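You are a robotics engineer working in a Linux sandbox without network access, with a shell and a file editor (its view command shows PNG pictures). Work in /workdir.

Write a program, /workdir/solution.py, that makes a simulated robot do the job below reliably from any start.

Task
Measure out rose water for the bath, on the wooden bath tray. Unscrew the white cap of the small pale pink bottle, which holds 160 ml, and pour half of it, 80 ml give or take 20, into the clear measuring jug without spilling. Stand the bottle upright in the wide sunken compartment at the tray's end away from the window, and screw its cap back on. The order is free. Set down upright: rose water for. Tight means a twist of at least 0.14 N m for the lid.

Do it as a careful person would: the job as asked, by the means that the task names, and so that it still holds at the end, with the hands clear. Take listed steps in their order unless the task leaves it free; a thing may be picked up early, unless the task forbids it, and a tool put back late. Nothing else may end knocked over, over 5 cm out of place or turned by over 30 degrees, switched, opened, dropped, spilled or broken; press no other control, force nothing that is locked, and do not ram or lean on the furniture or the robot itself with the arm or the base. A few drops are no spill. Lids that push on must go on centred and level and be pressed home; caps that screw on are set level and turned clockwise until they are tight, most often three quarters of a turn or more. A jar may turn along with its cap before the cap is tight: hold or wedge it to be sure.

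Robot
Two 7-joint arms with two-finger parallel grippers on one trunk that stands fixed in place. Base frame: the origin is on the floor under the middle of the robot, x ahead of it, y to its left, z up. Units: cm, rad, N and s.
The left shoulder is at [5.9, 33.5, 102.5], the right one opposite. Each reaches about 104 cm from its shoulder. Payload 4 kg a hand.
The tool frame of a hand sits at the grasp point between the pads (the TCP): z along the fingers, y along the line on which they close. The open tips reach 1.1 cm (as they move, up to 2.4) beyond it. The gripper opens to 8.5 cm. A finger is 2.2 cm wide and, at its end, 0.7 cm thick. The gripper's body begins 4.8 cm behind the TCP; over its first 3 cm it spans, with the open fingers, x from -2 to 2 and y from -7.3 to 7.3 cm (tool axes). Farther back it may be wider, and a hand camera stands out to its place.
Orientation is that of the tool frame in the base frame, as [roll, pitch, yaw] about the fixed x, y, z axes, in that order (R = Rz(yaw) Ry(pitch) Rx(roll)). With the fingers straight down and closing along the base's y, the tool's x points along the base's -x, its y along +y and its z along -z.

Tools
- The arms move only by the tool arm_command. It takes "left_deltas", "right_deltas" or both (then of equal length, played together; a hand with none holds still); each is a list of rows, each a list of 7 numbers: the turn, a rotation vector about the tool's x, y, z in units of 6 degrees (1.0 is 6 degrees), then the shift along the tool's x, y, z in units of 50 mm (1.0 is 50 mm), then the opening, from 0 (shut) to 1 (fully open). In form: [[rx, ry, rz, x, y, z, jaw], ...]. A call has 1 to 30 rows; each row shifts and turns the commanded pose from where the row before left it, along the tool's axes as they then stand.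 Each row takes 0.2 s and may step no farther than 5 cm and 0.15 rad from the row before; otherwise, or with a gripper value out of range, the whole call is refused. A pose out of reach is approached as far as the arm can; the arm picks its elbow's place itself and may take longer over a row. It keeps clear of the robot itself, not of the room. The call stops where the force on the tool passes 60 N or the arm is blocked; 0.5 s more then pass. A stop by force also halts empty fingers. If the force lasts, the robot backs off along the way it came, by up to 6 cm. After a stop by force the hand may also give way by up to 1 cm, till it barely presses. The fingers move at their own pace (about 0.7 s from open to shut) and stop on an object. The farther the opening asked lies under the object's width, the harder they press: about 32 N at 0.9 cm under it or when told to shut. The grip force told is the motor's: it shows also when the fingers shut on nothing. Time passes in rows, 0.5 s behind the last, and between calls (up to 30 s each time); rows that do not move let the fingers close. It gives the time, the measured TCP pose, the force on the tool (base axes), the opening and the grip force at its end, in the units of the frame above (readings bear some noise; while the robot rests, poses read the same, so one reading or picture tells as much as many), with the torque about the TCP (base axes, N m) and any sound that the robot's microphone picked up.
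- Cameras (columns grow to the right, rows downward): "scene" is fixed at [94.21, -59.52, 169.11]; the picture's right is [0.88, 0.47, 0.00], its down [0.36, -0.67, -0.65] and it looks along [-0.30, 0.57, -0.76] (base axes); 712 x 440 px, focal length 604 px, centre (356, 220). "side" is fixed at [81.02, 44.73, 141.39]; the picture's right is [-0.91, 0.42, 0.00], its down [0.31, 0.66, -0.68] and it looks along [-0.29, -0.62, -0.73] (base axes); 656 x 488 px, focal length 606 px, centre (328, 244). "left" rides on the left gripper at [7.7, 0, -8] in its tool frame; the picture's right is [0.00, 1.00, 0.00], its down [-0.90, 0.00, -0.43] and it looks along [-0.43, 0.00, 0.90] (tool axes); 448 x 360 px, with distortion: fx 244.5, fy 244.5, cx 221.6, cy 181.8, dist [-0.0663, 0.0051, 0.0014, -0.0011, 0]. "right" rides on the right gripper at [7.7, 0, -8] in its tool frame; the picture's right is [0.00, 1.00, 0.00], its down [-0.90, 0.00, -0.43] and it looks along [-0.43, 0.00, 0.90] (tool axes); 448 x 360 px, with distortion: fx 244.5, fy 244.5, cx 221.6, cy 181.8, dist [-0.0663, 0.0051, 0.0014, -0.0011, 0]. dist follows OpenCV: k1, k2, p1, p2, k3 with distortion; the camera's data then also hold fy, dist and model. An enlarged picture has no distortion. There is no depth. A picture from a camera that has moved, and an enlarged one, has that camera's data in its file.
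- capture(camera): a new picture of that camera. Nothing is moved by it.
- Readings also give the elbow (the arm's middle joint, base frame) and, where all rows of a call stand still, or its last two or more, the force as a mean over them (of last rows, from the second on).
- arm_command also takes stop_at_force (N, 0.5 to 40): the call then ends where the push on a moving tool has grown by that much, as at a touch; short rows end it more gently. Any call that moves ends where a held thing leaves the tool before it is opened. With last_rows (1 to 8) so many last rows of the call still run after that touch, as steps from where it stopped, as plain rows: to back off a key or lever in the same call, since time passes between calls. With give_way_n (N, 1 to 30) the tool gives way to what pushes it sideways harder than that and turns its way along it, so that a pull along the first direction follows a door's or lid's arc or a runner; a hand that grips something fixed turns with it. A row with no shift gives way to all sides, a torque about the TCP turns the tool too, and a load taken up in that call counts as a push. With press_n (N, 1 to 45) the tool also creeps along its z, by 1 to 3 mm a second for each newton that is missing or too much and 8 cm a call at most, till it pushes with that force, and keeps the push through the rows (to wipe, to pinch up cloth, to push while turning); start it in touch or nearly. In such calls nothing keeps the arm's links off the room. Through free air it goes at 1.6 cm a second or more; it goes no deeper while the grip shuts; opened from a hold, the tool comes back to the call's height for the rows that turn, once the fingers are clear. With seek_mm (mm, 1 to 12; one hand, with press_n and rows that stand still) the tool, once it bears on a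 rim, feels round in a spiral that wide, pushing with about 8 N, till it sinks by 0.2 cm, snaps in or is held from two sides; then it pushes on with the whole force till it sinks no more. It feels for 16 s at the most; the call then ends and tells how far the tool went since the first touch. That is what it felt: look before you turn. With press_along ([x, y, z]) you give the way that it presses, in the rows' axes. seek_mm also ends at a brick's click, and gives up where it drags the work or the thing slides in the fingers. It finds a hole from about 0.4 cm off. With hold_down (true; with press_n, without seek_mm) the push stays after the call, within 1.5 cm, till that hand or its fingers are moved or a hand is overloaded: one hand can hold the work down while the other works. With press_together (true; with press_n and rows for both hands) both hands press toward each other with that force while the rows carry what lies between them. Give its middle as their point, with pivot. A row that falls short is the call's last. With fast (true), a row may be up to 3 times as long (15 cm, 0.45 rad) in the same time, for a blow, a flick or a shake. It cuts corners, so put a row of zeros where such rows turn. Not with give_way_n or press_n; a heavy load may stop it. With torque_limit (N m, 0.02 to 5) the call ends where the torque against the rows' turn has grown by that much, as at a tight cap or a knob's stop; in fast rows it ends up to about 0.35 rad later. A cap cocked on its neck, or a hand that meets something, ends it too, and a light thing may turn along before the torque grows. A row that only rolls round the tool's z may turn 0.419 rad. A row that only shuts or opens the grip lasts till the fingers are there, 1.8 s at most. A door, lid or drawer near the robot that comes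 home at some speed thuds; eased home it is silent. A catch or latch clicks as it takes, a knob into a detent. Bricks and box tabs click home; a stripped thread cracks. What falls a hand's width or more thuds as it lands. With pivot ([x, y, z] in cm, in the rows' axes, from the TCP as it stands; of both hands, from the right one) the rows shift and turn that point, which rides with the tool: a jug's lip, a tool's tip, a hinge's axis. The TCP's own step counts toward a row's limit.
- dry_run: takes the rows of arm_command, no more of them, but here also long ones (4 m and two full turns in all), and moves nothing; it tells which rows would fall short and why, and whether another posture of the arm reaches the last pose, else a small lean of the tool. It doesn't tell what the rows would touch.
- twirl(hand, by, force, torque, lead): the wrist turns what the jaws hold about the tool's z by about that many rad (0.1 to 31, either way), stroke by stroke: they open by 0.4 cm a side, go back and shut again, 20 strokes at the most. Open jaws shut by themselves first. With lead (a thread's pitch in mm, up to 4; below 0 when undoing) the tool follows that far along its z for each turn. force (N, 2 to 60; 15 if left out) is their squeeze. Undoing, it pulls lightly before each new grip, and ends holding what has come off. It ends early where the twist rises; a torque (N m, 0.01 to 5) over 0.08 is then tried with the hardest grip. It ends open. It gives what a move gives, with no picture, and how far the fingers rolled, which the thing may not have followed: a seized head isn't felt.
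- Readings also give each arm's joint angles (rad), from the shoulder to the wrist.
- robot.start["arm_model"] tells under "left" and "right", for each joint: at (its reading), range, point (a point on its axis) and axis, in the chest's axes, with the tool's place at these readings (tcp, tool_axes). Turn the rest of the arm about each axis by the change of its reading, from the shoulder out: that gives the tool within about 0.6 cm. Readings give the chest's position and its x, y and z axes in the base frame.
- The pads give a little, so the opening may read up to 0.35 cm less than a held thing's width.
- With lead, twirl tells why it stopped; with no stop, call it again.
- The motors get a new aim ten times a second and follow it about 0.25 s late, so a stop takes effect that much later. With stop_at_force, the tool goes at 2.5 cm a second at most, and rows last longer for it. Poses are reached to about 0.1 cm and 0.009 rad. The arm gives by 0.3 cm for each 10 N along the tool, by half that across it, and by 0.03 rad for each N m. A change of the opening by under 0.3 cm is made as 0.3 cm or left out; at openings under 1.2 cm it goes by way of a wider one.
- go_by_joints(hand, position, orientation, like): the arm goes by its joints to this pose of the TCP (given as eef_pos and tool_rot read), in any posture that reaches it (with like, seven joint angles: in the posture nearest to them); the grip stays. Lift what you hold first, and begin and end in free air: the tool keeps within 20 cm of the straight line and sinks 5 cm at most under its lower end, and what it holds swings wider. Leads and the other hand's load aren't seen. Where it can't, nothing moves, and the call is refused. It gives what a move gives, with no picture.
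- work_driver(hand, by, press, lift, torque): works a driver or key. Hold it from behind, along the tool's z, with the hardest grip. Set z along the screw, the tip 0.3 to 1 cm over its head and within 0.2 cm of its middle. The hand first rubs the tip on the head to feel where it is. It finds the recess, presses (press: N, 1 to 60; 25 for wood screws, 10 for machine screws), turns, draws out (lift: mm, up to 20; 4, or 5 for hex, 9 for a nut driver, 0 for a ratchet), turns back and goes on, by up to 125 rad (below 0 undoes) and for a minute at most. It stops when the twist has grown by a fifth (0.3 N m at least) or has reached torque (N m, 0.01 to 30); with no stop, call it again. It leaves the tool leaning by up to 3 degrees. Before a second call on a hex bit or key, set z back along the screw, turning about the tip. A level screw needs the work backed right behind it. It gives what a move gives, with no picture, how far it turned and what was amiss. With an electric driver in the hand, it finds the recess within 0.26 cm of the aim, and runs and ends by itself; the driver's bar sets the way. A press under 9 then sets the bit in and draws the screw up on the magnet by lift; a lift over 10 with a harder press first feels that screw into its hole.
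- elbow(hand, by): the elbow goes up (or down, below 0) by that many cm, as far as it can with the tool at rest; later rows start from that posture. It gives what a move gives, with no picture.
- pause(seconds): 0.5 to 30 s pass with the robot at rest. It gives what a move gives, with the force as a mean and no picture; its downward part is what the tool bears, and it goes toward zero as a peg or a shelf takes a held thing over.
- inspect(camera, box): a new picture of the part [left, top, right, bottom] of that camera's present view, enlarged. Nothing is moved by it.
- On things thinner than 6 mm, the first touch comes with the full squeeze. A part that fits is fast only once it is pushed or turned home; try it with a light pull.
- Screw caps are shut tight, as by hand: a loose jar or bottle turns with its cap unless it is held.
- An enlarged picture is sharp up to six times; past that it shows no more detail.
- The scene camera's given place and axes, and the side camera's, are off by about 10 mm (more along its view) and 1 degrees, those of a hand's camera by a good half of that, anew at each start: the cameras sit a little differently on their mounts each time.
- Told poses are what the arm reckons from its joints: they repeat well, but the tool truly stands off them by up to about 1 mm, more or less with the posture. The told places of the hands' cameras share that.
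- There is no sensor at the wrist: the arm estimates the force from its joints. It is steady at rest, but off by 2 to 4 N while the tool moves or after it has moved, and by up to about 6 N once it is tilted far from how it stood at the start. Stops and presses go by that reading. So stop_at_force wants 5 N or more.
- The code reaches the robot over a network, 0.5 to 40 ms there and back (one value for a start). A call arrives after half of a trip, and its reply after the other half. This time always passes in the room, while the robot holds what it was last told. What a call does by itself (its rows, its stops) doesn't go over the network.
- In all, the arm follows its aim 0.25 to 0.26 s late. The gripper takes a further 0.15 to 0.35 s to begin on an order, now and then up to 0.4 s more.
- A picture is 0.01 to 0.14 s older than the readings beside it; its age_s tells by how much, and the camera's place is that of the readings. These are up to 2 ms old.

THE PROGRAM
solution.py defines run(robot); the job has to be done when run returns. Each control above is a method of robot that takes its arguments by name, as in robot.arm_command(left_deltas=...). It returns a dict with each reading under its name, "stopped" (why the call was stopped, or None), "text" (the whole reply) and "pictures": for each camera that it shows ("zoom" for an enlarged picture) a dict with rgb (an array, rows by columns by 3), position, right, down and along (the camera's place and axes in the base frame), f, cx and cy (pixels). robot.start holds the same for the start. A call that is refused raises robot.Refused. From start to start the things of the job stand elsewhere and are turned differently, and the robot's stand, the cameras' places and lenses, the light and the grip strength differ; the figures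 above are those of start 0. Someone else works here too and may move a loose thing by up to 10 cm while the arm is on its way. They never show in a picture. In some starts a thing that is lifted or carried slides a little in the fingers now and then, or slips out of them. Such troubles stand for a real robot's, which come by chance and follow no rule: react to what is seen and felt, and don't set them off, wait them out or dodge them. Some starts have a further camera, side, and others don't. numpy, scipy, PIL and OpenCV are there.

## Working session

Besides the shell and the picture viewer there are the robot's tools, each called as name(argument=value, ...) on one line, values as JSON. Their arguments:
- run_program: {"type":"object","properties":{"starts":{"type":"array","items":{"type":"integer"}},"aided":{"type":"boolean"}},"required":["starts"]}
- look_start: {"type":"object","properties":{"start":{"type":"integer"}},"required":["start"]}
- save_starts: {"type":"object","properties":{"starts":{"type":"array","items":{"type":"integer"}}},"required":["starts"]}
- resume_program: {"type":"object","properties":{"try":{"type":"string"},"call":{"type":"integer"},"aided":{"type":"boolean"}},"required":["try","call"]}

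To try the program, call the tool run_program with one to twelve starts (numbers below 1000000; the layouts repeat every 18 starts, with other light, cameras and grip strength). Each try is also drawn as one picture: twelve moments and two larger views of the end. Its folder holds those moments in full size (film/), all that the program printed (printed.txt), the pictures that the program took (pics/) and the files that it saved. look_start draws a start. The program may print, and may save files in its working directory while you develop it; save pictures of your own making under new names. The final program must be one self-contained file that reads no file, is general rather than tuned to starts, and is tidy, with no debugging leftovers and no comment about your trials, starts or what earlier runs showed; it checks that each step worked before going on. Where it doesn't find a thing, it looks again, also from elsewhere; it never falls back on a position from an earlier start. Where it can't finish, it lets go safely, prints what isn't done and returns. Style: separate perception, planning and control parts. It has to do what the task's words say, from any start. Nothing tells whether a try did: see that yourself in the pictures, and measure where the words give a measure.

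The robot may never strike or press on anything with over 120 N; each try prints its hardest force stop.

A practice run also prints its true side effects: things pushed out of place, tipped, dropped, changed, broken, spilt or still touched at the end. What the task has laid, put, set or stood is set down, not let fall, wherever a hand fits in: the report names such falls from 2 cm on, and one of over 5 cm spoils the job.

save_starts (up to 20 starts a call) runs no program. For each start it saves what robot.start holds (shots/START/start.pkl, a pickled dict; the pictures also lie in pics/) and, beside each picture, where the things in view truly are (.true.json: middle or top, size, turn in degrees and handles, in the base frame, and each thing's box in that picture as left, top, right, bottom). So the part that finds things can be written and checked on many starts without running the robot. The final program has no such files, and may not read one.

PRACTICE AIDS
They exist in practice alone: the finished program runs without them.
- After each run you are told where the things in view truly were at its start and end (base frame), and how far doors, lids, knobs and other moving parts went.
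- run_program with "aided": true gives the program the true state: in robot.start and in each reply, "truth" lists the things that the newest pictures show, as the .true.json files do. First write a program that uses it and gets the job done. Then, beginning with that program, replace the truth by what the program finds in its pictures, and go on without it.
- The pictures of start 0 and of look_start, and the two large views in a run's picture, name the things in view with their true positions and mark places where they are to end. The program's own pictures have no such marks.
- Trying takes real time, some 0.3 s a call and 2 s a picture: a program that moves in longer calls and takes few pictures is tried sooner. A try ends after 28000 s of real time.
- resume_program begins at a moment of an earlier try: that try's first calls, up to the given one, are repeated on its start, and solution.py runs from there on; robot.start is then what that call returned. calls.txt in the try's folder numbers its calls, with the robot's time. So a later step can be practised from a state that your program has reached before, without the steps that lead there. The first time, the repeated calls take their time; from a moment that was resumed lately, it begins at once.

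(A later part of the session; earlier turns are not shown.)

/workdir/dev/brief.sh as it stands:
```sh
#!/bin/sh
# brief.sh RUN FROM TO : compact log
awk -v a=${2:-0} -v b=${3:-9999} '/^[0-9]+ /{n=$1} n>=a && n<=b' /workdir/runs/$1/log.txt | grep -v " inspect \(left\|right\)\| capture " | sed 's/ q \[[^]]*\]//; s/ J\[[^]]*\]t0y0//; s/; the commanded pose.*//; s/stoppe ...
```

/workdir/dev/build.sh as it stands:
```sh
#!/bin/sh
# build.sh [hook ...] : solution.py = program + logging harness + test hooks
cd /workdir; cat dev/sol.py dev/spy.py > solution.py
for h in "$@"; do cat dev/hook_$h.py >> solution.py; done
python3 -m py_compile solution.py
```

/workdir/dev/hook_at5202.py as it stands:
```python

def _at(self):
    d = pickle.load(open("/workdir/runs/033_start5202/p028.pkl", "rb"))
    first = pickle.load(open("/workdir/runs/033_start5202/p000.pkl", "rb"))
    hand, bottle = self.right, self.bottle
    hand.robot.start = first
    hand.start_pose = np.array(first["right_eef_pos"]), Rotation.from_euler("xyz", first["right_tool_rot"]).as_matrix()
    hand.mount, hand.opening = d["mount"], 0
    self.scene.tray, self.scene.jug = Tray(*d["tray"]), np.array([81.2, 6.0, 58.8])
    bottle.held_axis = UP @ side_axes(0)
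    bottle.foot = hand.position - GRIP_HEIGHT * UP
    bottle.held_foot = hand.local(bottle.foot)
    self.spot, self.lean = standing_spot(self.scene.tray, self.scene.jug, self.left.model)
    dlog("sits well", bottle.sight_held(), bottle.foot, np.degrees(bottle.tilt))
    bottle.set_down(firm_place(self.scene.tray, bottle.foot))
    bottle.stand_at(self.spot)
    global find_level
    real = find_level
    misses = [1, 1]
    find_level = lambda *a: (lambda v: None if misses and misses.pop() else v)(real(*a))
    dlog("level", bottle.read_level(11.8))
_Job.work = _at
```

run_program(starts=[6304,6309,6308], aided=true)

```text
start 6304: the program ran to its end; ended at 94 s after 63 calls; force stops 0; side effects: none; picture: runs/042_start6304/film.png
truly, at the start (base frame, cm): rose water bottle middle [74.6, 0.2, 66.2], turned -70.0 degrees; measuring jug middle [76.2, 11.0, 64.6], turned 0.0 degrees; bath tray's end compartment top [63.0, 6.0, 57.0], turned -90.0 degrees; lid middle [74.6, 0.2, 73.1], turned -70.0 degrees
truly, at the end (base frame, cm): rose water bottle middle [62.8, 5.8, 64.4], turned -74.0 degrees; measuring jug middle [76.2, 11.0, 64.6], turned 0.0 degrees; bath tray's end compartment top [63.0, 6.0, 57.0], turned -90.0 degrees; lid middle [62.8, 5.8, 71.3], turned -74.0 degrees; strawberry middle [87.4, 2.6, 60.3], turned 70.0 degrees; bunch of grapes middle [88.8, 6.7, 60.9], turned -80.0 degrees; cheese slice middle [89.5, -1.3, 60.6], turned -78.0 degrees; cheese slice middle [89.5, -1.1, 60.2], turned -83.0 degrees; snack plate middle [89.8, 3.8, 59.8], turned -90.0 degrees; strawberry middle [92.0, 3.6, 60.3], turned -78.0 degrees
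truly, parts that move: wire book rest turns from 0 (shut) to 35 (open) degrees: -0 at the start, -0 to -0 on the way, -0 at the end
Not done: pouring half of the rose water

start 6309: the program ran to its end; ended at 94 s after 65 calls; force stops 0; side effects: none; picture: runs/042_start6309/film.png
truly, at the start (base frame, cm): rose water bottle middle [85.6, -10.2, 66.2], turned -80.0 degrees; measuring jug middle [86.2, 1.0, 64.6], turned 0.0 degrees; bath tray's end compartment top [73.0, -4.0, 57.0], turned -90.0 degrees
truly, at the end (base frame, cm): rose water bottle middle [72.7, 0.9, 64.4], turned -78.0 degrees; measuring jug middle [86.2, 1.0, 64.6], turned 0.0 degrees; bath tray's end compartment top [73.0, -4.0, 57.0], turned -90.0 degrees; lid middle [72.7, 0.9, 71.3], turned -78.0 degrees; strawberry middle [97.4, -7.4, 60.3], turned 70.0 degrees; bunch of grapes middle [98.8, -3.3, 60.9], turned -80.0 degrees; cheese slice middle [99.5, -11.2, 60.6], turned -78.0 degrees; cheese slice middle [99.5, -11.1, 60.2], turned -83.0 degrees; snack plate middle [99.8, -6.2, 59.8], turned -90.0 degrees; strawberry middle [102.0, -6.4, 60.3], turned -78.0 degrees
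truly, parts that move: wire book rest turns from 0 (shut) to 35 (open) degrees: -0 at the start, -0 to -0 on the way, -0 at the end
Not done: pouring half of the rose water

start 6308: the program ran to its end; ended at 93 s after 63 calls; force stops 0; side effects: none; picture: runs/042_start6308/film.png
truly, at the start (base frame, cm): rose water bottle middle [81.0, -3.7, 66.2], turned -6.0 degrees; measuring jug middle [81.2, 6.0, 64.6], turned 0.0 degrees; bath tray's end compartment top [68.0, 1.0, 57.0], turned -90.0 degrees; lid middle [81.0, -3.7, 73.1], turned -6.0 degrees
truly, at the end (base frame, cm): rose water bottle middle [68.3, 1.2, 64.4], turned -6.0 degrees; measuring jug middle [81.2, 6.0, 64.6], turned 0.0 degrees; bath tray's end compartment top [68.0, 1.0, 57.0], turned -90.0 degrees; lid middle [68.3, 1.2, 71.3], turned -6.0 degrees; strawberry middle [92.4, -2.4, 60.3], turned 70.0 degrees; bunch of grapes middle [93.8, 1.7, 60.9], turned -80.0 degrees; cheese slice middle [94.5, -6.3, 60.6], turned -78.0 degrees; cheese slice middle [94.5, -6.1, 60.2], turned -83.0 degrees; snack plate middle [94.8, -1.2, 59.8], turned -90.0 degrees; strawberry middle [97.0, -1.4, 60.3], turned -78.0 degrees
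truly, parts that move: wire book rest turns from 0 (shut) to 35 (open) degrees: -0 at the start, -0 to -0 on the way, -0 at the end
Not done: pouring half of the rose water
```

```bash
cd /workdir; for s in 6304 6309; do dev/brief.sh 042_start$s 26 75 200 | sed 's/stand_at>//; s/ L\[[^]]*\]t[0-9]*y[-0-9]*//' | grep -v "search CAP .*s$" | cut -c1-150; echo; done;  python3 dev/events.py '042_*' | cut -c1-170
```

```text
26 t52.4 carry>lift_to>bring right [74.53, 0.29, 68.55] w 4.67 F [-1.8, 1.8, -4.6]  B[74.5, 0.2, 68.0]t0y-70 
HOOK drag
28 t54.0 carry>grip>stay right [74.58, 0.3, 68.51] w 5.21 F [-2.2, 2.4, -2.3]  B[74.5, 0.3, 66.2]t0y-72 
29 t55.6 carry>grip>stay right [74.56, 0.32, 68.52] w 4.64 F [-2.3, 2.4, -2.6]  B[74.6, 0.3, 66.2]t0y-72 
30 t57.1 carry>bring right [72.86, -1.07, 68.56] w 4.64 F [-2.7, 1.9, -2.4]  B[72.9, -1.1, 66.2]t1y-72 
32 t59.0 set_down>lower>feel_toward right [72.94, -0.96, 68.51] w 4.64 F [-2.8, 2.1, -2.3]  B[72.9, -1.0, 66.2]t1y-73 ["stop 5 (right hand): the force
34 t60.5 set_down>grip>stay right [72.84, -1.0, 68.53] w 6.57 F [-2.9, 1.1, -1.8]  B[72.8, -1.1, 66.2]t0y-73 
35 t61.8 set_down>stay right [72.84, -1.0, 68.53] w 6.57 F [-3.0, 1.2, -1.8]  B[72.8, -1.1, 66.2]t0y-73 
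37 t63.1 set_down>close>move right [72.79, -0.97, 66.49] w 6.57 F [-3.0, 1.8, -0.7]  B[72.8, -1.1, 66.2]t0y-73 
38 t64.9 set_down>close>grip>stay right [72.79, -1.02, 66.55] w 4.64 F [-3.1, 2.3, -0.4]  B[72.8, -1.0, 66.2]t0y-73 
40 t66.0 carry>lift_to>bring right [72.81, -0.86, 68.41] w 4.64 F [-2.8, 3.1, -2.5]  B[72.8, -0.9, 68.1]t1y-73 
42 t67.6 carry>bring right [71.44, -0.27, 68.35] w 4.64 F [-1.9, 1.2, -2.7]  B[71.4, -0.3, 68.0]t1y-73 
44 t70.3 carry>bring right [69.11, 1.54, 68.54] w 4.64 F [-2.1, 1.9, -3.0]  B[69.1, 1.5, 68.1]t1y-73 
46 t72.3 carry>bring right [67.9, 2.46, 68.4] w 4.64 F [-1.8, 2.0, -1.7]  B[67.9, 2.4, 68.0]t1y-73 
48 t74.3 carry>bring right [65.29, 4.21, 68.34] w 4.64 F [-1.1, 2.4, -1.8]  B[65.3, 4.2, 68.0]t1y-73 
50 t78.1 carry>bring right [62.81, 5.88, 68.46] w 4.64 F [-2.4, 1.7, -2.9]  B[62.8, 5.8, 68.1]t1y-73 
52 t83.4 set_down>lower>feel_toward right [62.79, 5.92, 64.79] w 4.64 F [-2.6, 2.5, 0.3]  B[62.8, 5.9, 64.4]t1y-73 ["stop 23 (right hand): the force o
54 t84.7 set_down>grip>stay right [62.69, 5.84, 64.81] w 6.65 F [-2.3, 2.7, 0.0]  B[62.8, 5.8, 64.4]t0y-73 
55 t86.0 set_down>stay right [62.7, 5.85, 64.81] w 6.65 F [-2.4, 2.7, 0.0]  B[62.8, 5.8, 64.4]t0y-73 
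57 t87.1 set_down>close>move right [62.84, 5.82, 64.8] w 6.65 F [-1.9, 3.1, 0.0]  B[62.8, 5.8, 64.4]t0y-73 
58 t88.9 set_down>close>grip>stay right [62.84, 5.83, 64.81] w 4.6 F [-2.1, 3.4, 0.1]  B[62.8, 5.8, 64.4]t0y-74 
60 t90.4 release_bottle>let_go>grip>stay right [62.83, 5.83, 64.81] w 6.65 F [-2.1, 3.2, 0.1]  B[62.8, 5.8, 64.4]t0y-74 
61 t92.3 release_bottle>let_go>shift right [52.37, -0.12, 64.8] w 6.65 F [-3.2, 2.2, 0.5]  B[62.8, 5.8, 64.4]t0y-74 
63 t94.2 release_bottle>shift right [52.27, -0.17, 74.77] w 6.65 F [-1.7, 2.4, -1.4]  B[62.8, 5.8, 64.4]t0y-74 
PRINT Not done: pouring half of the rose water

26 t53.4 carry>lift_to>bring right [85.63, -10.25, 68.15] w 4.67 F [4.2, 2.3, 0.0]  B[85.6, -10.3, 68.0]t0y-80 
HOOK drag
28 t54.7 carry>grip>stay right [85.64, -10.23, 68.19] w 5.21 F [3.5, 1.6, 1.7]  B[85.6, -10.3, 66.2]t0y-78 
29 t56.5 carry>grip>stay right [85.64, -10.28, 68.18] w 4.64 F [3.8, 1.0, 2.5]  B[85.6, -10.3, 66.2]t0y-78 
30 t58.2 carry>bring right [83.24, -11.09, 68.17] w 4.64 F [4.1, 1.8, 1.1]  B[83.2, -11.1, 66.2]t0y-78 
32 t59.9 set_down>lower>feel_toward right [83.31, -11.08, 68.17] w 4.64 F [3.9, 1.8, 1.4]  B[83.3, -11.1, 66.2]t0y-78 ["stop 4 (right hand): the force
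34 t61.2 set_down>grip>stay right [83.26, -11.11, 68.14] w 6.57 F [4.0, 2.3, 1.2]  B[83.3, -11.2, 66.2]t0y-78 
35 t62.5 set_down>stay right [83.25, -11.11, 68.13] w 6.57 F [4.0, 2.1, 1.2]  B[83.3, -11.2, 66.2]t0y-78 
37 t63.9 set_down>close>move right [83.3, -11.14, 66.38] w 6.57 F [3.5, 1.8, 1.6]  B[83.3, -11.2, 66.2]t0y-78 
38 t65.8 set_down>close>grip>stay right [83.28, -11.13, 66.38] w 4.64 F [3.2, 1.4, 1.7]  B[83.3, -11.1, 66.2]t0y-78 
40 t66.9 carry>lift_to>bring right [83.26, -11.13, 68.27] w 4.64 F [4.4, 2.4, 0.2]  B[83.3, -11.1, 68.1]t0y-78 
42 t68.7 carry>bring right [81.65, -9.79, 68.26] w 4.64 F [4.4, 1.7, -0.1]  B[81.7, -9.8, 68.1]t0y-78 
44 t70.6 carry>bring right [79.26, -8.01, 68.28] w 4.64 F [3.3, 1.7, 0.9]  B[79.3, -8.0, 68.1]t0y-78 
46 t72.2 carry>bring right [77.65, -6.7, 68.28] w 4.64 F [3.2, 1.9, -0.1]  B[77.7, -6.7, 68.1]t1y-78 
48 t74.3 carry>bring right [75.78, -4.42, 68.24] w 4.64 F [4.2, 0.4, 0.4]  B[75.8, -4.4, 68.0]t0y-78 
50 t76.3 carry>bring right [74.19, -1.73, 68.32] w 4.64 F [3.6, 1.4, -0.4]  B[74.2, -1.7, 68.1]t0y-78 
52 t78.2 carry>bring right [72.72, 0.93, 68.19] w 4.64 F [4.1, 1.2, 0.0]  B[72.7, 0.9, 68.0]t0y-78 
54 t83.2 set_down>lower>feel_toward right [72.7, 0.9, 64.61] w 4.64 F [3.1, 1.2, 3.0]  B[72.7, 0.9, 64.4]t0y-78 ["stop 21 (right hand): the force on t
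56 t84.8 set_down>grip>stay right [72.65, 0.86, 64.62] w 6.69 F [2.7, 1.8, 1.9]  B[72.7, 0.9, 64.4]t0y-78 
57 t86.0 set_down>stay right [72.65, 0.86, 64.61] w 6.69 F [2.7, 1.9, 1.8]  B[72.7, 0.9, 64.4]t0y-78 
59 t87.2 set_down>close>move right [72.64, 0.87, 64.54] w 6.69 F [2.8, 1.6, 1.6]  B[72.7, 0.9, 64.4]t0y-78 
60 t89.0 set_down>close>grip>stay right [72.62, 0.87, 64.5] w 4.64 F [3.3, 1.9, 1.5]  B[72.7, 0.9, 64.4]t0y-78 
62 t90.3 release_bottle>let_go>grip>stay right [72.61, 0.87, 64.5] w 6.69 F [3.3, 1.9, 1.6]  B[72.7, 0.9, 64.4]t0y-78 
63 t92.0 release_bottle>let_go>shift right [62.36, -5.17, 64.6] w 6.69 F [3.2, 2.8, 1.4]  B[72.7, 0.9, 64.4]t0y-78 
65 t94.0 release_bottle>shift right [62.31, -5.06, 74.57] w 6.69 F [4.1, 2.1, 2.0]  B[72.7, 0.9, 64.4]t0y-78 
PRINT Not done: pouring half of the rose water

042_start6304 63 calls ml [] rolled []
      PRINT Not done: pouring half of the rose water
042_start6308 63 calls ml [] rolled []
      PRINT Not done: pouring half of the rose water
042_start6309 65 calls ml [] rolled []
      PRINT Not done: pouring half of the rose water
```

```bash
cd /workdir; sed 's/033_start5202/041_start6304/g; s/\[81.2, 6.0, 58.8\]/[74.85, 11.0, 58.8]/' dev/hook_at5202.py > dev/hook_at6304.py; dev/build.sh at6304
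```

```text
(no output)
```

resume_program(try="041_start6304", call=29, aided=true)

```text
start 6304: the program crashed; ended at 146 s after 61 calls; force stops 0; side effects: lime slice was pushed out of place; rose water is still touched; picture: runs/043_start6304/film.png
truly, at the start (base frame, cm): rose water bottle middle [74.6, 0.2, 66.2], turned -70.0 degrees; measuring jug middle [76.2, 11.0, 64.6], turned 0.0 degrees; bath tray's end compartment top [63.0, 6.0, 57.0], turned -90.0 degrees; lid middle [74.6, 0.2, 73.1], turned -70.0 degrees
truly, at the end (base frame, cm): rose water bottle middle [62.7, 5.9, 64.4], turned -75.0 degrees; measuring jug middle [76.2, 11.0, 64.6], turned 0.0 degrees; bath tray's end compartment top [63.0, 6.0, 57.0], turned -90.0 degrees; lid middle [62.7, 6.0, 71.4], turned -75.0 degrees; strawberry middle [87.4, 2.6, 60.3], turned 70.0 degrees; bunch of grapes middle [88.8, 6.7, 60.9], turned -80.0 degrees; snack plate middle [89.8, 3.8, 59.8], turned -90.0 degrees; cheese slice middle [89.4, -1.0, 60.2], turned -83.0 degrees; cheese slice middle [89.5, -1.2, 60.6], turned -79.0 degrees; strawberry middle [91.9, 3.6, 60.3], turned -78.0 degrees; chocolate bar middle [95.5, 2.7, 60.4], turned -101.0 degrees; bath tray middle [94.4, 6.0, 58.0], turned -90.0 degrees; crumpled wrapper middle [97.8, 13.6, 59.9], turned -80.0 degrees; crumpled tissue middle [100.4, 9.1, 60.4], turned -20.0 degrees; crumpled tissue middle [102.8, 13.8, 60.4], turned -60.0 degrees; orange slice middle [104.8, 7.3, 73.9], turned -99.0 degrees
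truly, parts that move: wire book rest turns from 0 (shut) to 35 (open) degrees: -0 at the start, -0 to -0 on the way, -0 at the end
Traceback (most recent call last):
  File "solution.py", line 1389, in run
    try: _run(Spy(robot))
         ~~~~^^^^^^^^^^^^
  File "solution.py", line 1328, in run
    Job(robot).do()
    ~~~~~~~~~~~~~^^
  File "solution.py", line 1211, in do
    self.attempt(self.work)
    ~~~~~~~~~~~~^^^^^^^^^^^
  File "solution.py", line 1218, in attempt
    step(*arguments)
    ~~~~^^^^^^^^^^^^
  File "solution.py", line 1412, in _at
    dlog("level", bottle.read_level(11.8))
                  ~~~~~~~~~~~~~~~~~^^^^^^
TypeError: Bottle.read_level() takes 1 positional argument but 2 were given
```

```bash
cd /workdir; dev/brief.sh $(ls -d runs/*_start6304 | tail -1 | cut -d/ -f2) 0 99 220 | sed 's/ L\[[^]]*\]t[0-9]*y[-0-9]*//' | cut -c1-150
```

```text
    search CAP [61.9   4.95 76.9 ] off [-0.97 -1.05  1.16] score 0.27 REJECTED 0.2s
    search SWUNG [-0.97 -0.47  5.12  0.43] off [-0.8  -0.37 -0.88  0.28] score 0.88  0.7s
sits well False [65.55  7.65 58.81] 24.386516155231256
3 t60.0 set_down>lower>bring right [64.14, 8.06, 70.55] w 4.6 F [-1.5, 1.8, -2.8]  B[64.6, 8.3, 67.9]t11y-75 
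    search SWUNG [-0.8  -0.41  5.09  0.03] off [-0.63 -0.31 -0.91 -0.12] score 0.87  0.7s
5 t63.3 set_down>lower>feel_toward right [64.14, 8.15, 68.8] w 4.6 F [-2.5, 2.1, 0.1]  B[64.6, 8.4, 66.2]t11y-75 ["stop 11 (right hand): the force on 
    search SWUNG [-0.94 -0.47  5.08 -0.01] off [-0.77 -0.37 -0.92 -0.16] score 0.87  0.6s
7 t65.3 set_down>lower>bring right [63.1, 8.11, 70.74] w 4.6 F [-2.6, 2.2, -2.6]  B[63.5, 8.3, 68.1]t12y-75 
    search SWUNG [-1.   -0.44  5.04 -0.  ] off [-0.83 -0.34 -0.96 -0.15] score 0.88  0.6s
9 t70.7 set_down>lower>feel_toward right [63.1, 8.17, 67.21] w 4.6 F [-2.0, 1.8, -0.3]  B[63.5, 8.4, 64.6]t12y-75 ["stop 21 (right hand): the force on
    search SWUNG [-0.86 -0.38  5.16  0.03] off [-0.69 -0.28 -0.84 -0.12] score 0.90  0.7s
11 t72.5 set_down>grip>stay right [63.03, 8.12, 67.21] w 6.65 F [-1.7, 1.7, -0.7]  B[64.8, 8.9, 64.4]t1y-75 
12 t73.8 set_down>stay right [63.04, 8.12, 67.22] w 6.65 F [-1.6, 1.8, -0.7]  B[64.8, 9.0, 64.4]t0y-75 
    search CAP [63.02  7.94 71.52] off [ 0.56  0.02 -0.52] score 0.49  0.4s
14 t75.7 set_down>close>move right [63.07, 7.9, 64.11] w 6.65 F [-1.7, 1.6, -0.9]  B[64.8, 9.0, 64.4]t0y-75 
15 t77.5 set_down>close>grip>stay right [63.07, 7.93, 64.14] w 4.64 F [-1.8, 1.6, -0.6]  B[64.9, 9.0, 64.4]t1y-75 
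    search CAP [63.65  7.86 72.17] off [ 0.63 -0.08  0.14] score 0.34 REJECTED 0.2s
17 t78.8 set_down>let_go>grip>stay right [63.07, 7.93, 64.14] w 6.61 F [-1.7, 1.5, -0.7]  B[64.9, 9.0, 64.4]t0y-75 
18 t80.8 set_down>let_go>shift right [52.57, 1.91, 64.13] w 6.61 F [-2.3, 3.8, -1.3]  B[64.9, 9.0, 64.4]t0y-75 
19 t81.5 set_down>take>approach>move right [52.73, 1.95, 66.05] w 6.61 F [-2.4, 3.2, -0.1]  B[64.9, 9.0, 64.4]t0y-75 
    search CAP [64.78  9.07 72.18] off [1.76 1.13 0.15] score 0.56  0.7s
    search JUG [73.8  10.64 59.59] off [-1.05 -0.36  0.79] score 0.31 REJECTED 0.1s
22 t83.0 set_down>take>find_anew>let_go>grip>stay right [52.72, 1.96, 66.01] w 6.61 F [-2.4, 3.0, -0.3]  B[64.9, 9.0, 64.4]t0y-75 
23 t83.7 set_down>take>find_anew>let_go>shift right [52.73, 1.96, 66.02] w 6.61 F [-2.4, 3.1, -0.3]  B[64.9, 9.0, 64.4]t0y-75 
24 t85.4 set_down>take>find_anew>find_things>move right [54.44, -5.29, 74.78] w 6.61 F [-0.4, 1.1, -0.7]  B[64.9, 9.0, 64.4]t0y-75 
25 t93.7 set_down>take>find_anew>find_things>look_from_all_sides>swing>swing right [67.4, 4.01, 89.29] w 6.61 F [-0.6, 1.4, -0.4]  B[64.9, 9.0, 64.4]t
27 t101.8 set_down>take>find_anew>find_things>look_from_all_sides>swing>swing right [69.15, -3.69, 86.39] w 6.61 F [0.5, 2.1, -1.5]  B[64.9, 9.0, 64.4
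29 t106.8 set_down>take>find_anew>find_things>look_from_all_sides>swing>swing right [60.67, -7.28, 82.53] w 6.61 F [-2.5, 1.7, -1.1]  B[64.9, 9.0, 64.
31 t112.1 set_down>take>find_anew>find_things>look_from_all_sides>swing>swing right [55.51, 2.62, 79.67] w 6.61 F [-1.9, 1.8, 0.2]  B[64.9, 9.0, 64.4]
33 t114.1 set_down>take>find_anew>find_things>look_from_all_sides>swing>swing right [58.99, -12.62, 85.38] w 6.61 F [-1.0, 2.1, 0.5]  B[64.9, 9.0, 64.
35 t115.6 set_down>take>find_anew>find_things>look_from_all_sides>swing>swing right [67.89, -1.41, 86.89] w 6.61 F [-3.8, 1.6, -1.3]  B[64.9, 9.0, 64.
37 t118.3 set_down>take>find_anew>find_things>look_from_all_sides>swing>swing right [54.42, -5.28, 74.73] w 6.61 F [-3.0, 3.4, -1.6]  B[64.9, 9.0, 64.
    search JUG [74.8  10.89 59.02] off [-0.14  4.86  0.28] score 0.57  1.2s
    search CAP_AFAR [64.75  9.07 72.09] off [-8.19  3.03 -0.84] score 0.64  1.0s
39 t122.2 set_down>take>approach>move right [54.45, 3.17, 66.12] w 6.61 F [-1.6, 1.9, 0.5]  B[64.9, 9.0, 64.4]t0y-75 
    search CAP [65.01  9.23 72.12] off [0.27 0.16 0.08] score 0.55  0.7s
41 t124.4 set_down>take>approach>move right [59.96, 6.26, 65.54] w 6.61 F [-2.2, 3.5, -1.8]  B[64.9, 9.0, 64.4]t0y-75 
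    search CAP [64.94  9.09 72.23] off [-0.07 -0.13  0.19] score 0.50  0.5s
43 t126.1 set_down>take>approach>move right [64.86, 9.08, 64.9] w 6.61 F [-3.7, 1.3, -0.6]  B[64.9, 9.0, 64.4]t0y-75 
    search CAP [64.83  9.07 72.13] off [-0.11 -0.02  0.1 ] score 0.65  0.4s
45 t127.2 set_down>take>close>move right [64.87, 9.06, 64.67] w 6.61 F [-3.0, 1.0, -0.8]  B[64.9, 9.0, 64.4]t0y-75 
46 t128.8 set_down>take>close>grip>stay right [64.88, 9.06, 64.66] w 4.6 F [-2.9, 1.1, -0.7]  B[64.9, 9.0, 64.4]t0y-75 
    search CAP [64.81  9.12 72.15] off [-0.03  0.04  0.12] score 0.62  0.2s
48 t130.5 stand_at>carry>lift_to>bring right [64.81, 9.0, 68.3] w 4.6 F [-2.7, 2.9, -3.8]  B[64.8, 9.0, 68.0]t0y-75 
    search CAP [64.72  9.06 75.8 ] off [-0.06 -0.01  0.  ] score 0.57  0.2s
50 t132.2 stand_at>carry>bring right [64.06, 7.59, 68.34] w 4.6 F [-3.1, 2.5, -1.9]  B[64.1, 7.6, 68.1]t0y-75 
    search CAP [64.04  7.69 75.84] off [0.13 0.07 0.  ] score 0.58  0.2s
52 t135.6 stand_at>carry>bring right [62.74, 5.88, 68.35] w 4.6 F [-2.7, 2.0, -2.0]  B[62.7, 5.9, 68.1]t0y-75 
    search CAP [62.64  5.93 75.83] off [-0.14 -0.08 -0.03] score 0.61  0.2s
54 t140.7 stand_at>set_down>lower>feel_toward right [62.72, 5.83, 64.66] w 4.6 F [-2.6, 2.0, -0.5]  B[62.7, 5.8, 64.4]t0y-75 ["stop 21 (right hand): t
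    search CAP [62.61  5.86 72.16] off [-0.01 -0.02  0.02] score 0.67  0.2s
56 t142.0 stand_at>set_down>grip>stay right [62.72, 5.83, 64.66] w 6.65 F [-2.5, 2.3, -0.6]  B[62.8, 5.8, 64.4]t0y-75 
57 t143.3 stand_at>set_down>stay right [62.72, 5.83, 64.66] w 6.65 F [-2.5, 2.3, -0.6]  B[62.8, 5.8, 64.4]t0y-75 
    search CAP [62.67  5.86 72.16] off [0.07 0.   0.12] score 0.67  0.3s
59 t144.4 stand_at>set_down>close>move right [62.55, 5.88, 64.77] w 6.65 F [-2.2, 2.4, -0.1]  B[62.8, 5.8, 64.4]t0y-75 
60 t146.2 stand_at>set_down>close>grip>stay right [62.57, 5.87, 64.79] w 4.6 F [-2.1, 2.5, 0.0]  B[62.7, 5.9, 64.4]t0y-75 
    search CAP [62.65  6.01 72.17] off [-0.03  0.15  0.13] score 0.69  0.2s
Traceback (most recent call last):
  File "solution.py", line 1389, in run
    try: _run(Spy(robot))
         ~~~~^^^^^^^^^^^^
  File "solution.py", line 1328, in run
    Job(robot).do()
    ~~~~~~~~~~~~~^^
  File "solution.py", line 1211, in do
    self.attempt(self.work)
    ~~~~~~~~~~~~^^^^^^^^^^^
  File "solution.py", line 1218, in attempt
    step(*arguments)
    ~~~~^^^^^^^^^^^^
  File "solution.py", line 1412, in _at
    dlog("level", bottle.read_level(11.8))
                  ~~~~~~~~~~~~~~~~~^^^^^^
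TypeError: Bottle.read_level() takes 1 positional argument but 2 were given
```

```bash
cd /workdir; cp dev/sol.py solution.py; cp dev/sol.py dev/sol_v44.py; python3 -m py_compile solution.py; diff dev/sol_v32.py solution.py | grep -c '^[<>]'; awk 'length>120' solution.py; grep -n "print\|open(" solution.py
```

```text
161
464:    An arc counts by the median change of colour on each fifth of it, which passes over the label's print.
1214:        print("Not done: " + "; ".join(self.undone) if self.undone else "Done.")
1220:            print("Trouble:", trouble)
```

run_program(starts=[7400,7401,7402,7403,7404,7405,7406,7407,7408,7409,7410,7411])

```text
start 7400: the program ran to its end; ended at 227 s after 104 calls; force stops 0; side effects: none; picture: runs/044_start7400/film.png
truly, at the start (base frame, cm): rose water bottle middle [77.6, -5.1, 66.2], turned -40.0 degrees; measuring jug middle [81.2, 6.0, 64.6], turned 0.0 degrees; bath tray's end compartment top [68.0, 1.0, 57.0], turned -90.0 degrees; lid middle [77.6, -5.1, 73.1], turned -40.0 degrees
truly, at the end (base frame, cm): rose water bottle middle [67.9, 0.8, 64.4], turned -45.0 degrees; measuring jug middle [81.2, 6.0, 64.6], turned 0.0 degrees; bath tray's end compartment top [68.0, 1.0, 57.0], turned -90.0 degrees; lid middle [67.9, 0.8, 71.3], turned -25.0 degrees; strawberry middle [92.4, -2.4, 60.3], turned 70.0 degrees; bunch of grapes middle [93.8, 1.7, 60.9], turned -80.0 degrees; cheese slice middle [94.5, -6.2, 60.6], turned -78.0 degrees; cheese slice middle [94.5, -6.1, 60.2], turned -83.0 degrees; snack plate middle [94.8, -1.2, 59.8], turned -90.0 degrees; strawberry middle [97.0, -1.4, 60.3], turned -78.0 degrees
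truly, parts that move: wire book rest turns from 0 (shut) to 35 (open) degrees: -0 at the start, -0 to -0 on the way, -0 at the end
Done.

start 7401: the program ran to its end; ended at 91 s after 58 calls; force stops 0; side effects: none; picture: runs/044_start7401/film.png
truly, at the start (base frame, cm): rose water bottle middle [83.5, -5.3, 66.2], turned 2.0 degrees; measuring jug middle [86.2, 6.0, 64.6], turned 0.0 degrees; bath tray's end compartment top [73.0, 1.0, 57.0], turned -90.0 degrees
truly, at the end (base frame, cm): rose water bottle middle [72.7, 5.6, 64.4], turned 4.0 degrees; measuring jug middle [86.2, 6.0, 64.6], turned 0.0 degrees; bath tray's end compartment top [73.0, 1.0, 57.0], turned -90.0 degrees; lid middle [72.7, 5.6, 71.3], turned 4.0 degrees; strawberry middle [97.4, -2.4, 60.3], turned 70.0 degrees; bunch of grapes middle [98.8, 1.7, 60.9], turned -80.0 degrees; cheese slice middle [99.5, -6.2, 60.6], turned -78.0 degrees; cheese slice middle [99.5, -6.1, 60.2], turned -83.0 degrees; snack plate middle [99.8, -1.2, 59.8], turned -90.0 degrees; strawberry middle [102.0, -1.4, 60.3], turned -78.0 degrees
truly, parts that move: wire book rest turns from 0 (shut) to 35 (open) degrees: -0 at the start, -0 to -0 on the way, -0 at the end
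Trouble: the bottle would not stand level on the tray
Not done: pouring half of the rose water

start 7402: the program ran to its end; ended at 234 s after 109 calls; force stops 0; side effects: none; picture: runs/044_start7402/film.png
truly, at the start (base frame, cm): rose water bottle middle [74.6, 0.2, 66.2], turned -70.0 degrees; measuring jug middle [76.2, 11.0, 64.6], turned 0.0 degrees; bath tray's end compartment top [63.0, 6.0, 57.0], turned -90.0 degrees; lid middle [74.6, 0.2, 73.1], turned -70.0 degrees
truly, at the end (base frame, cm): rose water bottle middle [63.4, 6.1, 64.4], turned -75.0 degrees; measuring jug middle [76.2, 11.0, 64.6], turned 0.0 degrees; bath tray's end compartment top [63.0, 6.0, 57.0], turned -90.0 degrees; lid middle [63.4, 6.1, 71.3], turned -31.0 degrees; strawberry middle [87.4, 2.6, 60.3], turned 70.0 degrees; bunch of grapes middle [88.8, 6.7, 60.9], turned -80.0 degrees; cheese slice middle [89.5, -1.3, 60.6], turned -78.0 degrees; cheese slice middle [89.5, -1.1, 60.2], turned -83.0 degrees; snack plate middle [89.8, 3.8, 59.8], turned -90.0 degrees; strawberry middle [92.0, 3.6, 60.3], turned -78.0 degrees; chocolate bar middle [95.5, 2.7, 60.4], turned -101.0 degrees
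truly, parts that move: wire book rest turns from 0 (shut) to 35 (open) degrees: -0 at the start, -0 to -0 on the way, -0 at the end
Done.

start 7403: the program ran to its end; ended at 236 s after 111 calls; force stops 0; side effects: none; picture: runs/044_start7403/film.png
truly, at the start (base frame, cm): rose water bottle middle [84.1, -4.4, 66.2], turned 107.0 degrees; measuring jug middle [86.2, 6.0, 64.6], turned 0.0 degrees; bath tray's end compartment top [73.0, 1.0, 57.0], turned -90.0 degrees
truly, at the end (base frame, cm): rose water bottle middle [72.3, 5.7, 64.4], turned 105.0 degrees; measuring jug middle [86.2, 6.0, 64.6], turned 0.0 degrees; bath tray's end compartment top [73.0, 1.0, 57.0], turned -90.0 degrees; lid middle [72.3, 5.7, 71.3], turned 124.0 degrees; strawberry middle [97.4, -2.4, 60.3], turned 70.0 degrees; bunch of grapes middle [98.8, 1.7, 60.9], turned -80.0 degrees; cheese slice middle [99.5, -6.2, 60.6], turned -78.0 degrees; cheese slice middle [99.5, -6.1, 60.2], turned -83.0 degrees; snack plate middle [99.8, -1.2, 59.8], turned -90.0 degrees; strawberry middle [102.0, -1.4, 60.3], turned -78.0 degrees
truly, parts that move: wire book rest turns from 0 (shut) to 35 (open) degrees: -0 at the start, -0 to -0 on the way, -0 at the end
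Done.

start 7404: the program ran to its end; ended at 243 s after 118 calls; force stops 0; side effects: none; picture: runs/044_start7404/film.png
truly, at the start (base frame, cm): rose water bottle middle [76.8, -7.0, 66.2], turned 140.0 degrees; measuring jug middle [81.2, 6.0, 64.6], turned 0.0 degrees; bath tray's end compartment top [68.0, 1.0, 57.0], turned -90.0 degrees; lid middle [76.8, -7.0, 73.1], turned 140.0 degrees
truly, at the end (base frame, cm): rose water bottle middle [67.5, 0.7, 64.4], turned 135.0 degrees; measuring jug middle [81.2, 6.0, 64.6], turned 0.0 degrees; bath tray's end compartment top [68.0, 1.0, 57.0], turned -90.0 degrees; lid middle [67.5, 0.7, 71.3], turned 157.0 degrees; strawberry middle [92.4, -2.4, 60.3], turned 70.0 degrees; bunch of grapes middle [93.8, 1.7, 60.9], turned -80.0 degrees; cheese slice middle [94.5, -6.3, 60.6], turned -78.0 degrees; cheese slice middle [94.5, -6.1, 60.2], turned -83.0 degrees; snack plate middle [94.8, -1.2, 59.8], turned -90.0 degrees; strawberry middle [97.0, -1.4, 60.3], turned -78.0 degrees
truly, parts that move: wire book rest turns from 0 (shut) to 35 (open) degrees: -0 at the start, -0 to -0 on the way, -0 at the end
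Done.

start 7405: the program ran to its end; ended at 231 s after 105 calls; force stops 0; side effects: none; picture: runs/044_start7405/film.png
truly, at the start (base frame, cm): rose water bottle middle [75.6, -5.9, 66.2], turned 15.0 degrees; measuring jug middle [81.2, 6.0, 64.6], turned 0.0 degrees; bath tray's end compartment top [68.0, 1.0, 57.0], turned -90.0 degrees; lid middle [75.6, -5.9, 73.1], turned 15.0 degrees
truly, at the end (base frame, cm): rose water bottle middle [68.0, 1.1, 64.4], turned 15.0 degrees; measuring jug middle [81.2, 6.0, 64.6], turned 0.0 degrees; bath tray's end compartment top [68.0, 1.0, 57.0], turned -90.0 degrees; lid middle [68.0, 1.1, 71.3], turned 28.0 degrees; strawberry middle [92.4, -2.4, 60.3], turned 70.0 degrees; bunch of grapes middle [93.8, 1.7, 60.9], turned -80.0 degrees; cheese slice middle [94.5, -6.3, 60.6], turned -78.0 degrees; cheese slice middle [94.5, -6.1, 60.2], turned -83.0 degrees; snack plate middle [94.8, -1.2, 59.8], turned -90.0 degrees; strawberry middle [97.0, -1.4, 60.3], turned -78.0 degrees
truly, parts that move: wire book rest turns from 0 (shut) to 35 (open) degrees: -0 at the start, -0 to -0 on the way, -0 at the end
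Done.

start 7406: the program ran to its end; ended at 219 s after 110 calls; force stops 0; side effects: none; picture: runs/044_start7406/film.png
truly, at the start (base frame, cm): rose water bottle middle [81.0, -3.7, 66.2], turned -6.0 degrees; measuring jug middle [81.2, 6.0, 64.6], turned 0.0 degrees; bath tray's end compartment top [68.0, 1.0, 57.0], turned -90.0 degrees
truly, at the end (base frame, cm): rose water bottle middle [67.3, 0.9, 64.4], turned -7.0 degrees; measuring jug middle [81.2, 6.0, 64.6], turned 0.0 degrees; bath tray's end compartment top [68.0, 1.0, 57.0], turned -90.0 degrees; lid middle [67.3, 0.9, 71.3], turned 13.0 degrees; strawberry middle [92.4, -2.4, 60.3], turned 70.0 degrees; bunch of grapes middle [93.8, 1.7, 60.9], turned -80.0 degrees; cheese slice middle [94.5, -6.2, 60.6], turned -78.0 degrees; cheese slice middle [94.5, -6.1, 60.2], turned -83.0 degrees; snack plate middle [94.8, -1.2, 59.8], turned -90.0 degrees; strawberry middle [97.0, -1.4, 60.3], turned -78.0 degrees
truly, parts that move: wire book rest turns from 0 (shut) to 35 (open) degrees: -0 at the start, -0 to -0 on the way, -0 at the end
Done.

start 7407: the program ran to its end; ended at 245 s after 123 calls; force stops 0; side effects: none; picture: runs/044_start7407/film.png
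truly, at the start (base frame, cm): rose water bottle middle [85.6, -10.2, 66.2], turned -80.0 degrees; measuring jug middle [86.2, 1.0, 64.6], turned 0.0 degrees; bath tray's end compartment top [73.0, -4.0, 57.0], turned -90.0 degrees
truly, at the end (base frame, cm): rose water bottle middle [73.1, 1.1, 64.4], turned -75.0 degrees; measuring jug middle [86.2, 1.0, 64.6], turned 0.0 degrees; bath tray's end compartment top [73.0, -4.0, 57.0], turned -90.0 degrees; lid middle [73.1, 1.1, 71.4], turned -55.0 degrees; strawberry middle [97.4, -7.4, 60.3], turned 70.0 degrees; bunch of grapes middle [98.8, -3.3, 60.9], turned -80.0 degrees; cheese slice middle [99.5, -11.3, 60.6], turned -78.0 degrees; cheese slice middle [99.5, -11.1, 60.2], turned -83.0 degrees; snack plate middle [99.8, -6.2, 59.8], turned -90.0 degrees; strawberry middle [102.0, -6.4, 60.3], turned -78.0 degrees
truly, parts that move: wire book rest turns from 0 (shut) to 35 (open) degrees: -0 at the start, -0 to -0 on the way, -0 at the end
Done.

start 7408: the program ran to its end; ended at 218 s after 110 calls; force stops 0; side effects: none; picture: runs/044_start7408/film.png
truly, at the start (base frame, cm): rose water bottle middle [85.0, -7.0, 66.2], turned 46.0 degrees; measuring jug middle [86.2, 6.0, 64.6], turned 0.0 degrees; bath tray's end compartment top [73.0, 1.0, 57.0], turned -90.0 degrees
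truly, at the end (base frame, cm): rose water bottle middle [72.5, 5.8, 64.4], turned 45.0 degrees; measuring jug middle [86.2, 6.0, 64.6], turned 0.0 degrees; bath tray's end compartment top [73.0, 1.0, 57.0], turned -90.0 degrees; lid middle [72.5, 5.8, 71.3], turned 74.0 degrees; strawberry middle [97.4, -2.4, 60.3], turned 70.0 degrees; bunch of grapes middle [98.8, 1.7, 60.9], turned -80.0 degrees; cheese slice middle [99.5, -6.2, 60.6], turned -78.0 degrees; cheese slice middle [99.5, -6.1, 60.2], turned -83.0 degrees; snack plate middle [99.8, -1.2, 59.8], turned -90.0 degrees; strawberry middle [102.0, -1.4, 60.3], turned -78.0 degrees
truly, parts that move: wire book rest turns from 0 (shut) to 35 (open) degrees: -0 at the start, -0 to -0 on the way, -0 at the end
Done.

start 7409: the program ran to its end; ended at 229 s after 109 calls; force stops 0; side effects: none; picture: runs/044_start7409/film.png
truly, at the start (base frame, cm): rose water bottle middle [80.3, -11.3, 66.2], turned -16.0 degrees; measuring jug middle [81.2, 1.0, 64.6], turned 0.0 degrees; bath tray's end compartment top [68.0, -4.0, 57.0], turned -90.0 degrees; lid middle [80.3, -11.3, 73.1], turned -16.0 degrees
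truly, at the end (base frame, cm): rose water bottle middle [67.9, -2.9, 64.4], turned -15.0 degrees; measuring jug middle [81.2, 1.0, 64.6], turned 0.0 degrees; bath tray's end compartment top [68.0, -4.0, 57.0], turned -90.0 degrees; lid middle [67.9, -2.9, 71.3], turned -9.0 degrees; strawberry middle [92.4, -7.4, 60.3], turned 70.0 degrees; bunch of grapes middle [93.8, -3.3, 60.9], turned -80.0 degrees; cheese slice middle [94.5, -11.3, 60.6], turned -78.0 degrees; cheese slice middle [94.5, -11.1, 60.2], turned -83.0 degrees; snack plate middle [94.8, -6.2, 59.8], turned -90.0 degrees; strawberry middle [97.0, -6.4, 60.3], turned -78.0 degrees
truly, parts that move: wire book rest turns from 0 (shut) to 35 (open) degrees: -0 at the start, -0 to -0 on the way, -0 at the end
Done.

start 7410: the program ran to its end; ended at 231 s after 109 calls; force stops 0; side effects: none; picture: runs/044_start7410/film.png
truly, at the start (base frame, cm): rose water bottle middle [79.5, -10.2, 66.2], turned -162.0 degrees; measuring jug middle [81.2, 1.0, 64.6], turned 0.0 degrees; bath tray's end compartment top [68.0, -4.0, 57.0], turned -90.0 degrees; lid middle [79.5, -10.2, 73.1], turned -162.0 degrees
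truly, at the end (base frame, cm): rose water bottle middle [67.5, -3.1, 64.4], turned -165.0 degrees; measuring jug middle [81.2, 1.0, 64.6], turned 0.0 degrees; bath tray's end compartment top [68.0, -4.0, 57.0], turned -90.0 degrees; lid middle [67.5, -3.1, 71.3], turned -152.0 degrees; strawberry middle [92.4, -7.4, 60.3], turned 70.0 degrees; bunch of grapes middle [93.8, -3.3, 60.9], turned -80.0 degrees; cheese slice middle [94.5, -11.3, 60.6], turned -78.0 degrees; cheese slice middle [94.5, -11.1, 60.2], turned -83.0 degrees; snack plate middle [94.8, -6.2, 59.8], turned -90.0 degrees; strawberry middle [97.0, -6.4, 60.3], turned -78.0 degrees
truly, parts that move: wire book rest turns from 0 (shut) to 35 (open) degrees: -0 at the start, -0 to -0 on the way, -0 at the end
Done.

start 7411: the program ran to its end; ended at 377 s after 179 calls; force stops 0; side effects: none; picture: runs/044_start7411/film.png
truly, at the start (base frame, cm): rose water bottle middle [80.6, -6.3, 66.2], turned -102.0 degrees; measuring jug middle [86.2, 6.0, 64.6], turned 0.0 degrees; bath tray's end compartment top [73.0, 1.0, 57.0], turned -90.0 degrees; lid middle [80.7, -6.3, 73.2], turned -102.0 degrees
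truly, at the end (base frame, cm): rose water bottle middle [73.6, 6.4, 64.4], turned -105.0 degrees; measuring jug middle [86.2, 6.0, 64.6], turned 0.0 degrees; bath tray's end compartment top [73.0, 1.0, 57.0], turned -90.0 degrees; lid middle [73.6, 6.4, 71.3], turned -81.0 degrees; strawberry middle [97.4, -2.4, 60.3], turned 70.0 degrees; bunch of grapes middle [98.8, 1.7, 60.9], turned -80.0 degrees; cheese slice middle [99.5, -6.2, 60.6], turned -78.0 degrees; cheese slice middle [99.5, -6.1, 60.2], turned -83.0 degrees; snack plate middle [99.8, -1.2, 59.8], turned -90.0 degrees; strawberry middle [102.0, -1.4, 60.3], turned -78.0 degrees; chocolate bar middle [105.5, -2.3, 60.4], turned -101.0 degrees
truly, parts that move: wire book rest turns from 0 (shut) to 35 (open) degrees: -0 at the start, -0 to -0 on the way, -0 at the end
Done.
```

```bash
cd /workdir; ls; cmp solution.py dev/sol.py && echo same; wc -l solution.py; ls runs | tail -15; cat runs/044_start7401/printed.txt; cat runs/044_start7401/calls.txt | cut -c1-220
```

```text
__pycache__
dev
pics
runs
shots
solution.py
start0
same
1328 solution.py
042_start6308
042_start6309
043_start6304
044_start7400
044_start7401
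044_start7402
044_start7403
044_start7404
044_start7405
044_start7406
044_start7407
044_start7408
044_start7409
044_start7410
044_start7411
Trouble: the bottle would not stand level on the tray
Not done: pouring half of the rose water
1 0.9 s arm_command
2 12.7 s go_by_joints
3 12.7 s capture
4 19.6 s go_by_joints
5 19.6 s capture
6 25.8 s go_by_joints
7 25.8 s capture
8 32.0 s go_by_joints
9 32.0 s capture
10 34.2 s go_by_joints
11 34.2 s capture
12 35.8 s go_by_joints
13 35.8 s capture
14 38.3 s go_by_joints
15 38.3 s capture
16 44.9 s arm_command
17 44.9 s inspect
18 45.5 s capture
19 46.8 s arm_command
20 46.8 s inspect
21 48.6 s arm_command
22 48.6 s inspect
23 49.6 s arm_command
24 51.4 s arm_command
25 51.4 s inspect
26 51.6 s inspect
27 52.6 s arm_command
28 52.6 s inspect
29 54.2 s arm_command
30 54.2 s inspect
31 55.9 s arm_command
32 55.9 s inspect
33 57.6 s arm_command
34 57.7 s inspect
35 59.5 s arm_command
36 59.5 s inspect
37 61.3 s arm_command
38 61.3 s inspect
39 63.6 s arm_command
40 63.6 s inspect
41 67.9 s arm_command
42 67.9 s inspect
43 69.8 s arm_command
44 69.8 s inspect
45 74.0 s arm_command
46 74.0 s inspect
47 76.0 s arm_command
48 76.0 s inspect
49 80.2 s arm_command
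50 80.2 s inspect
51 82.0 s arm_command
52 82.0 s inspect
53 86.3 s arm_command
54 86.3 s inspect
55 87.6 s arm_command
56 89.4 s arm_command
57 89.4 s inspect
58 91.3 s arm_command
```

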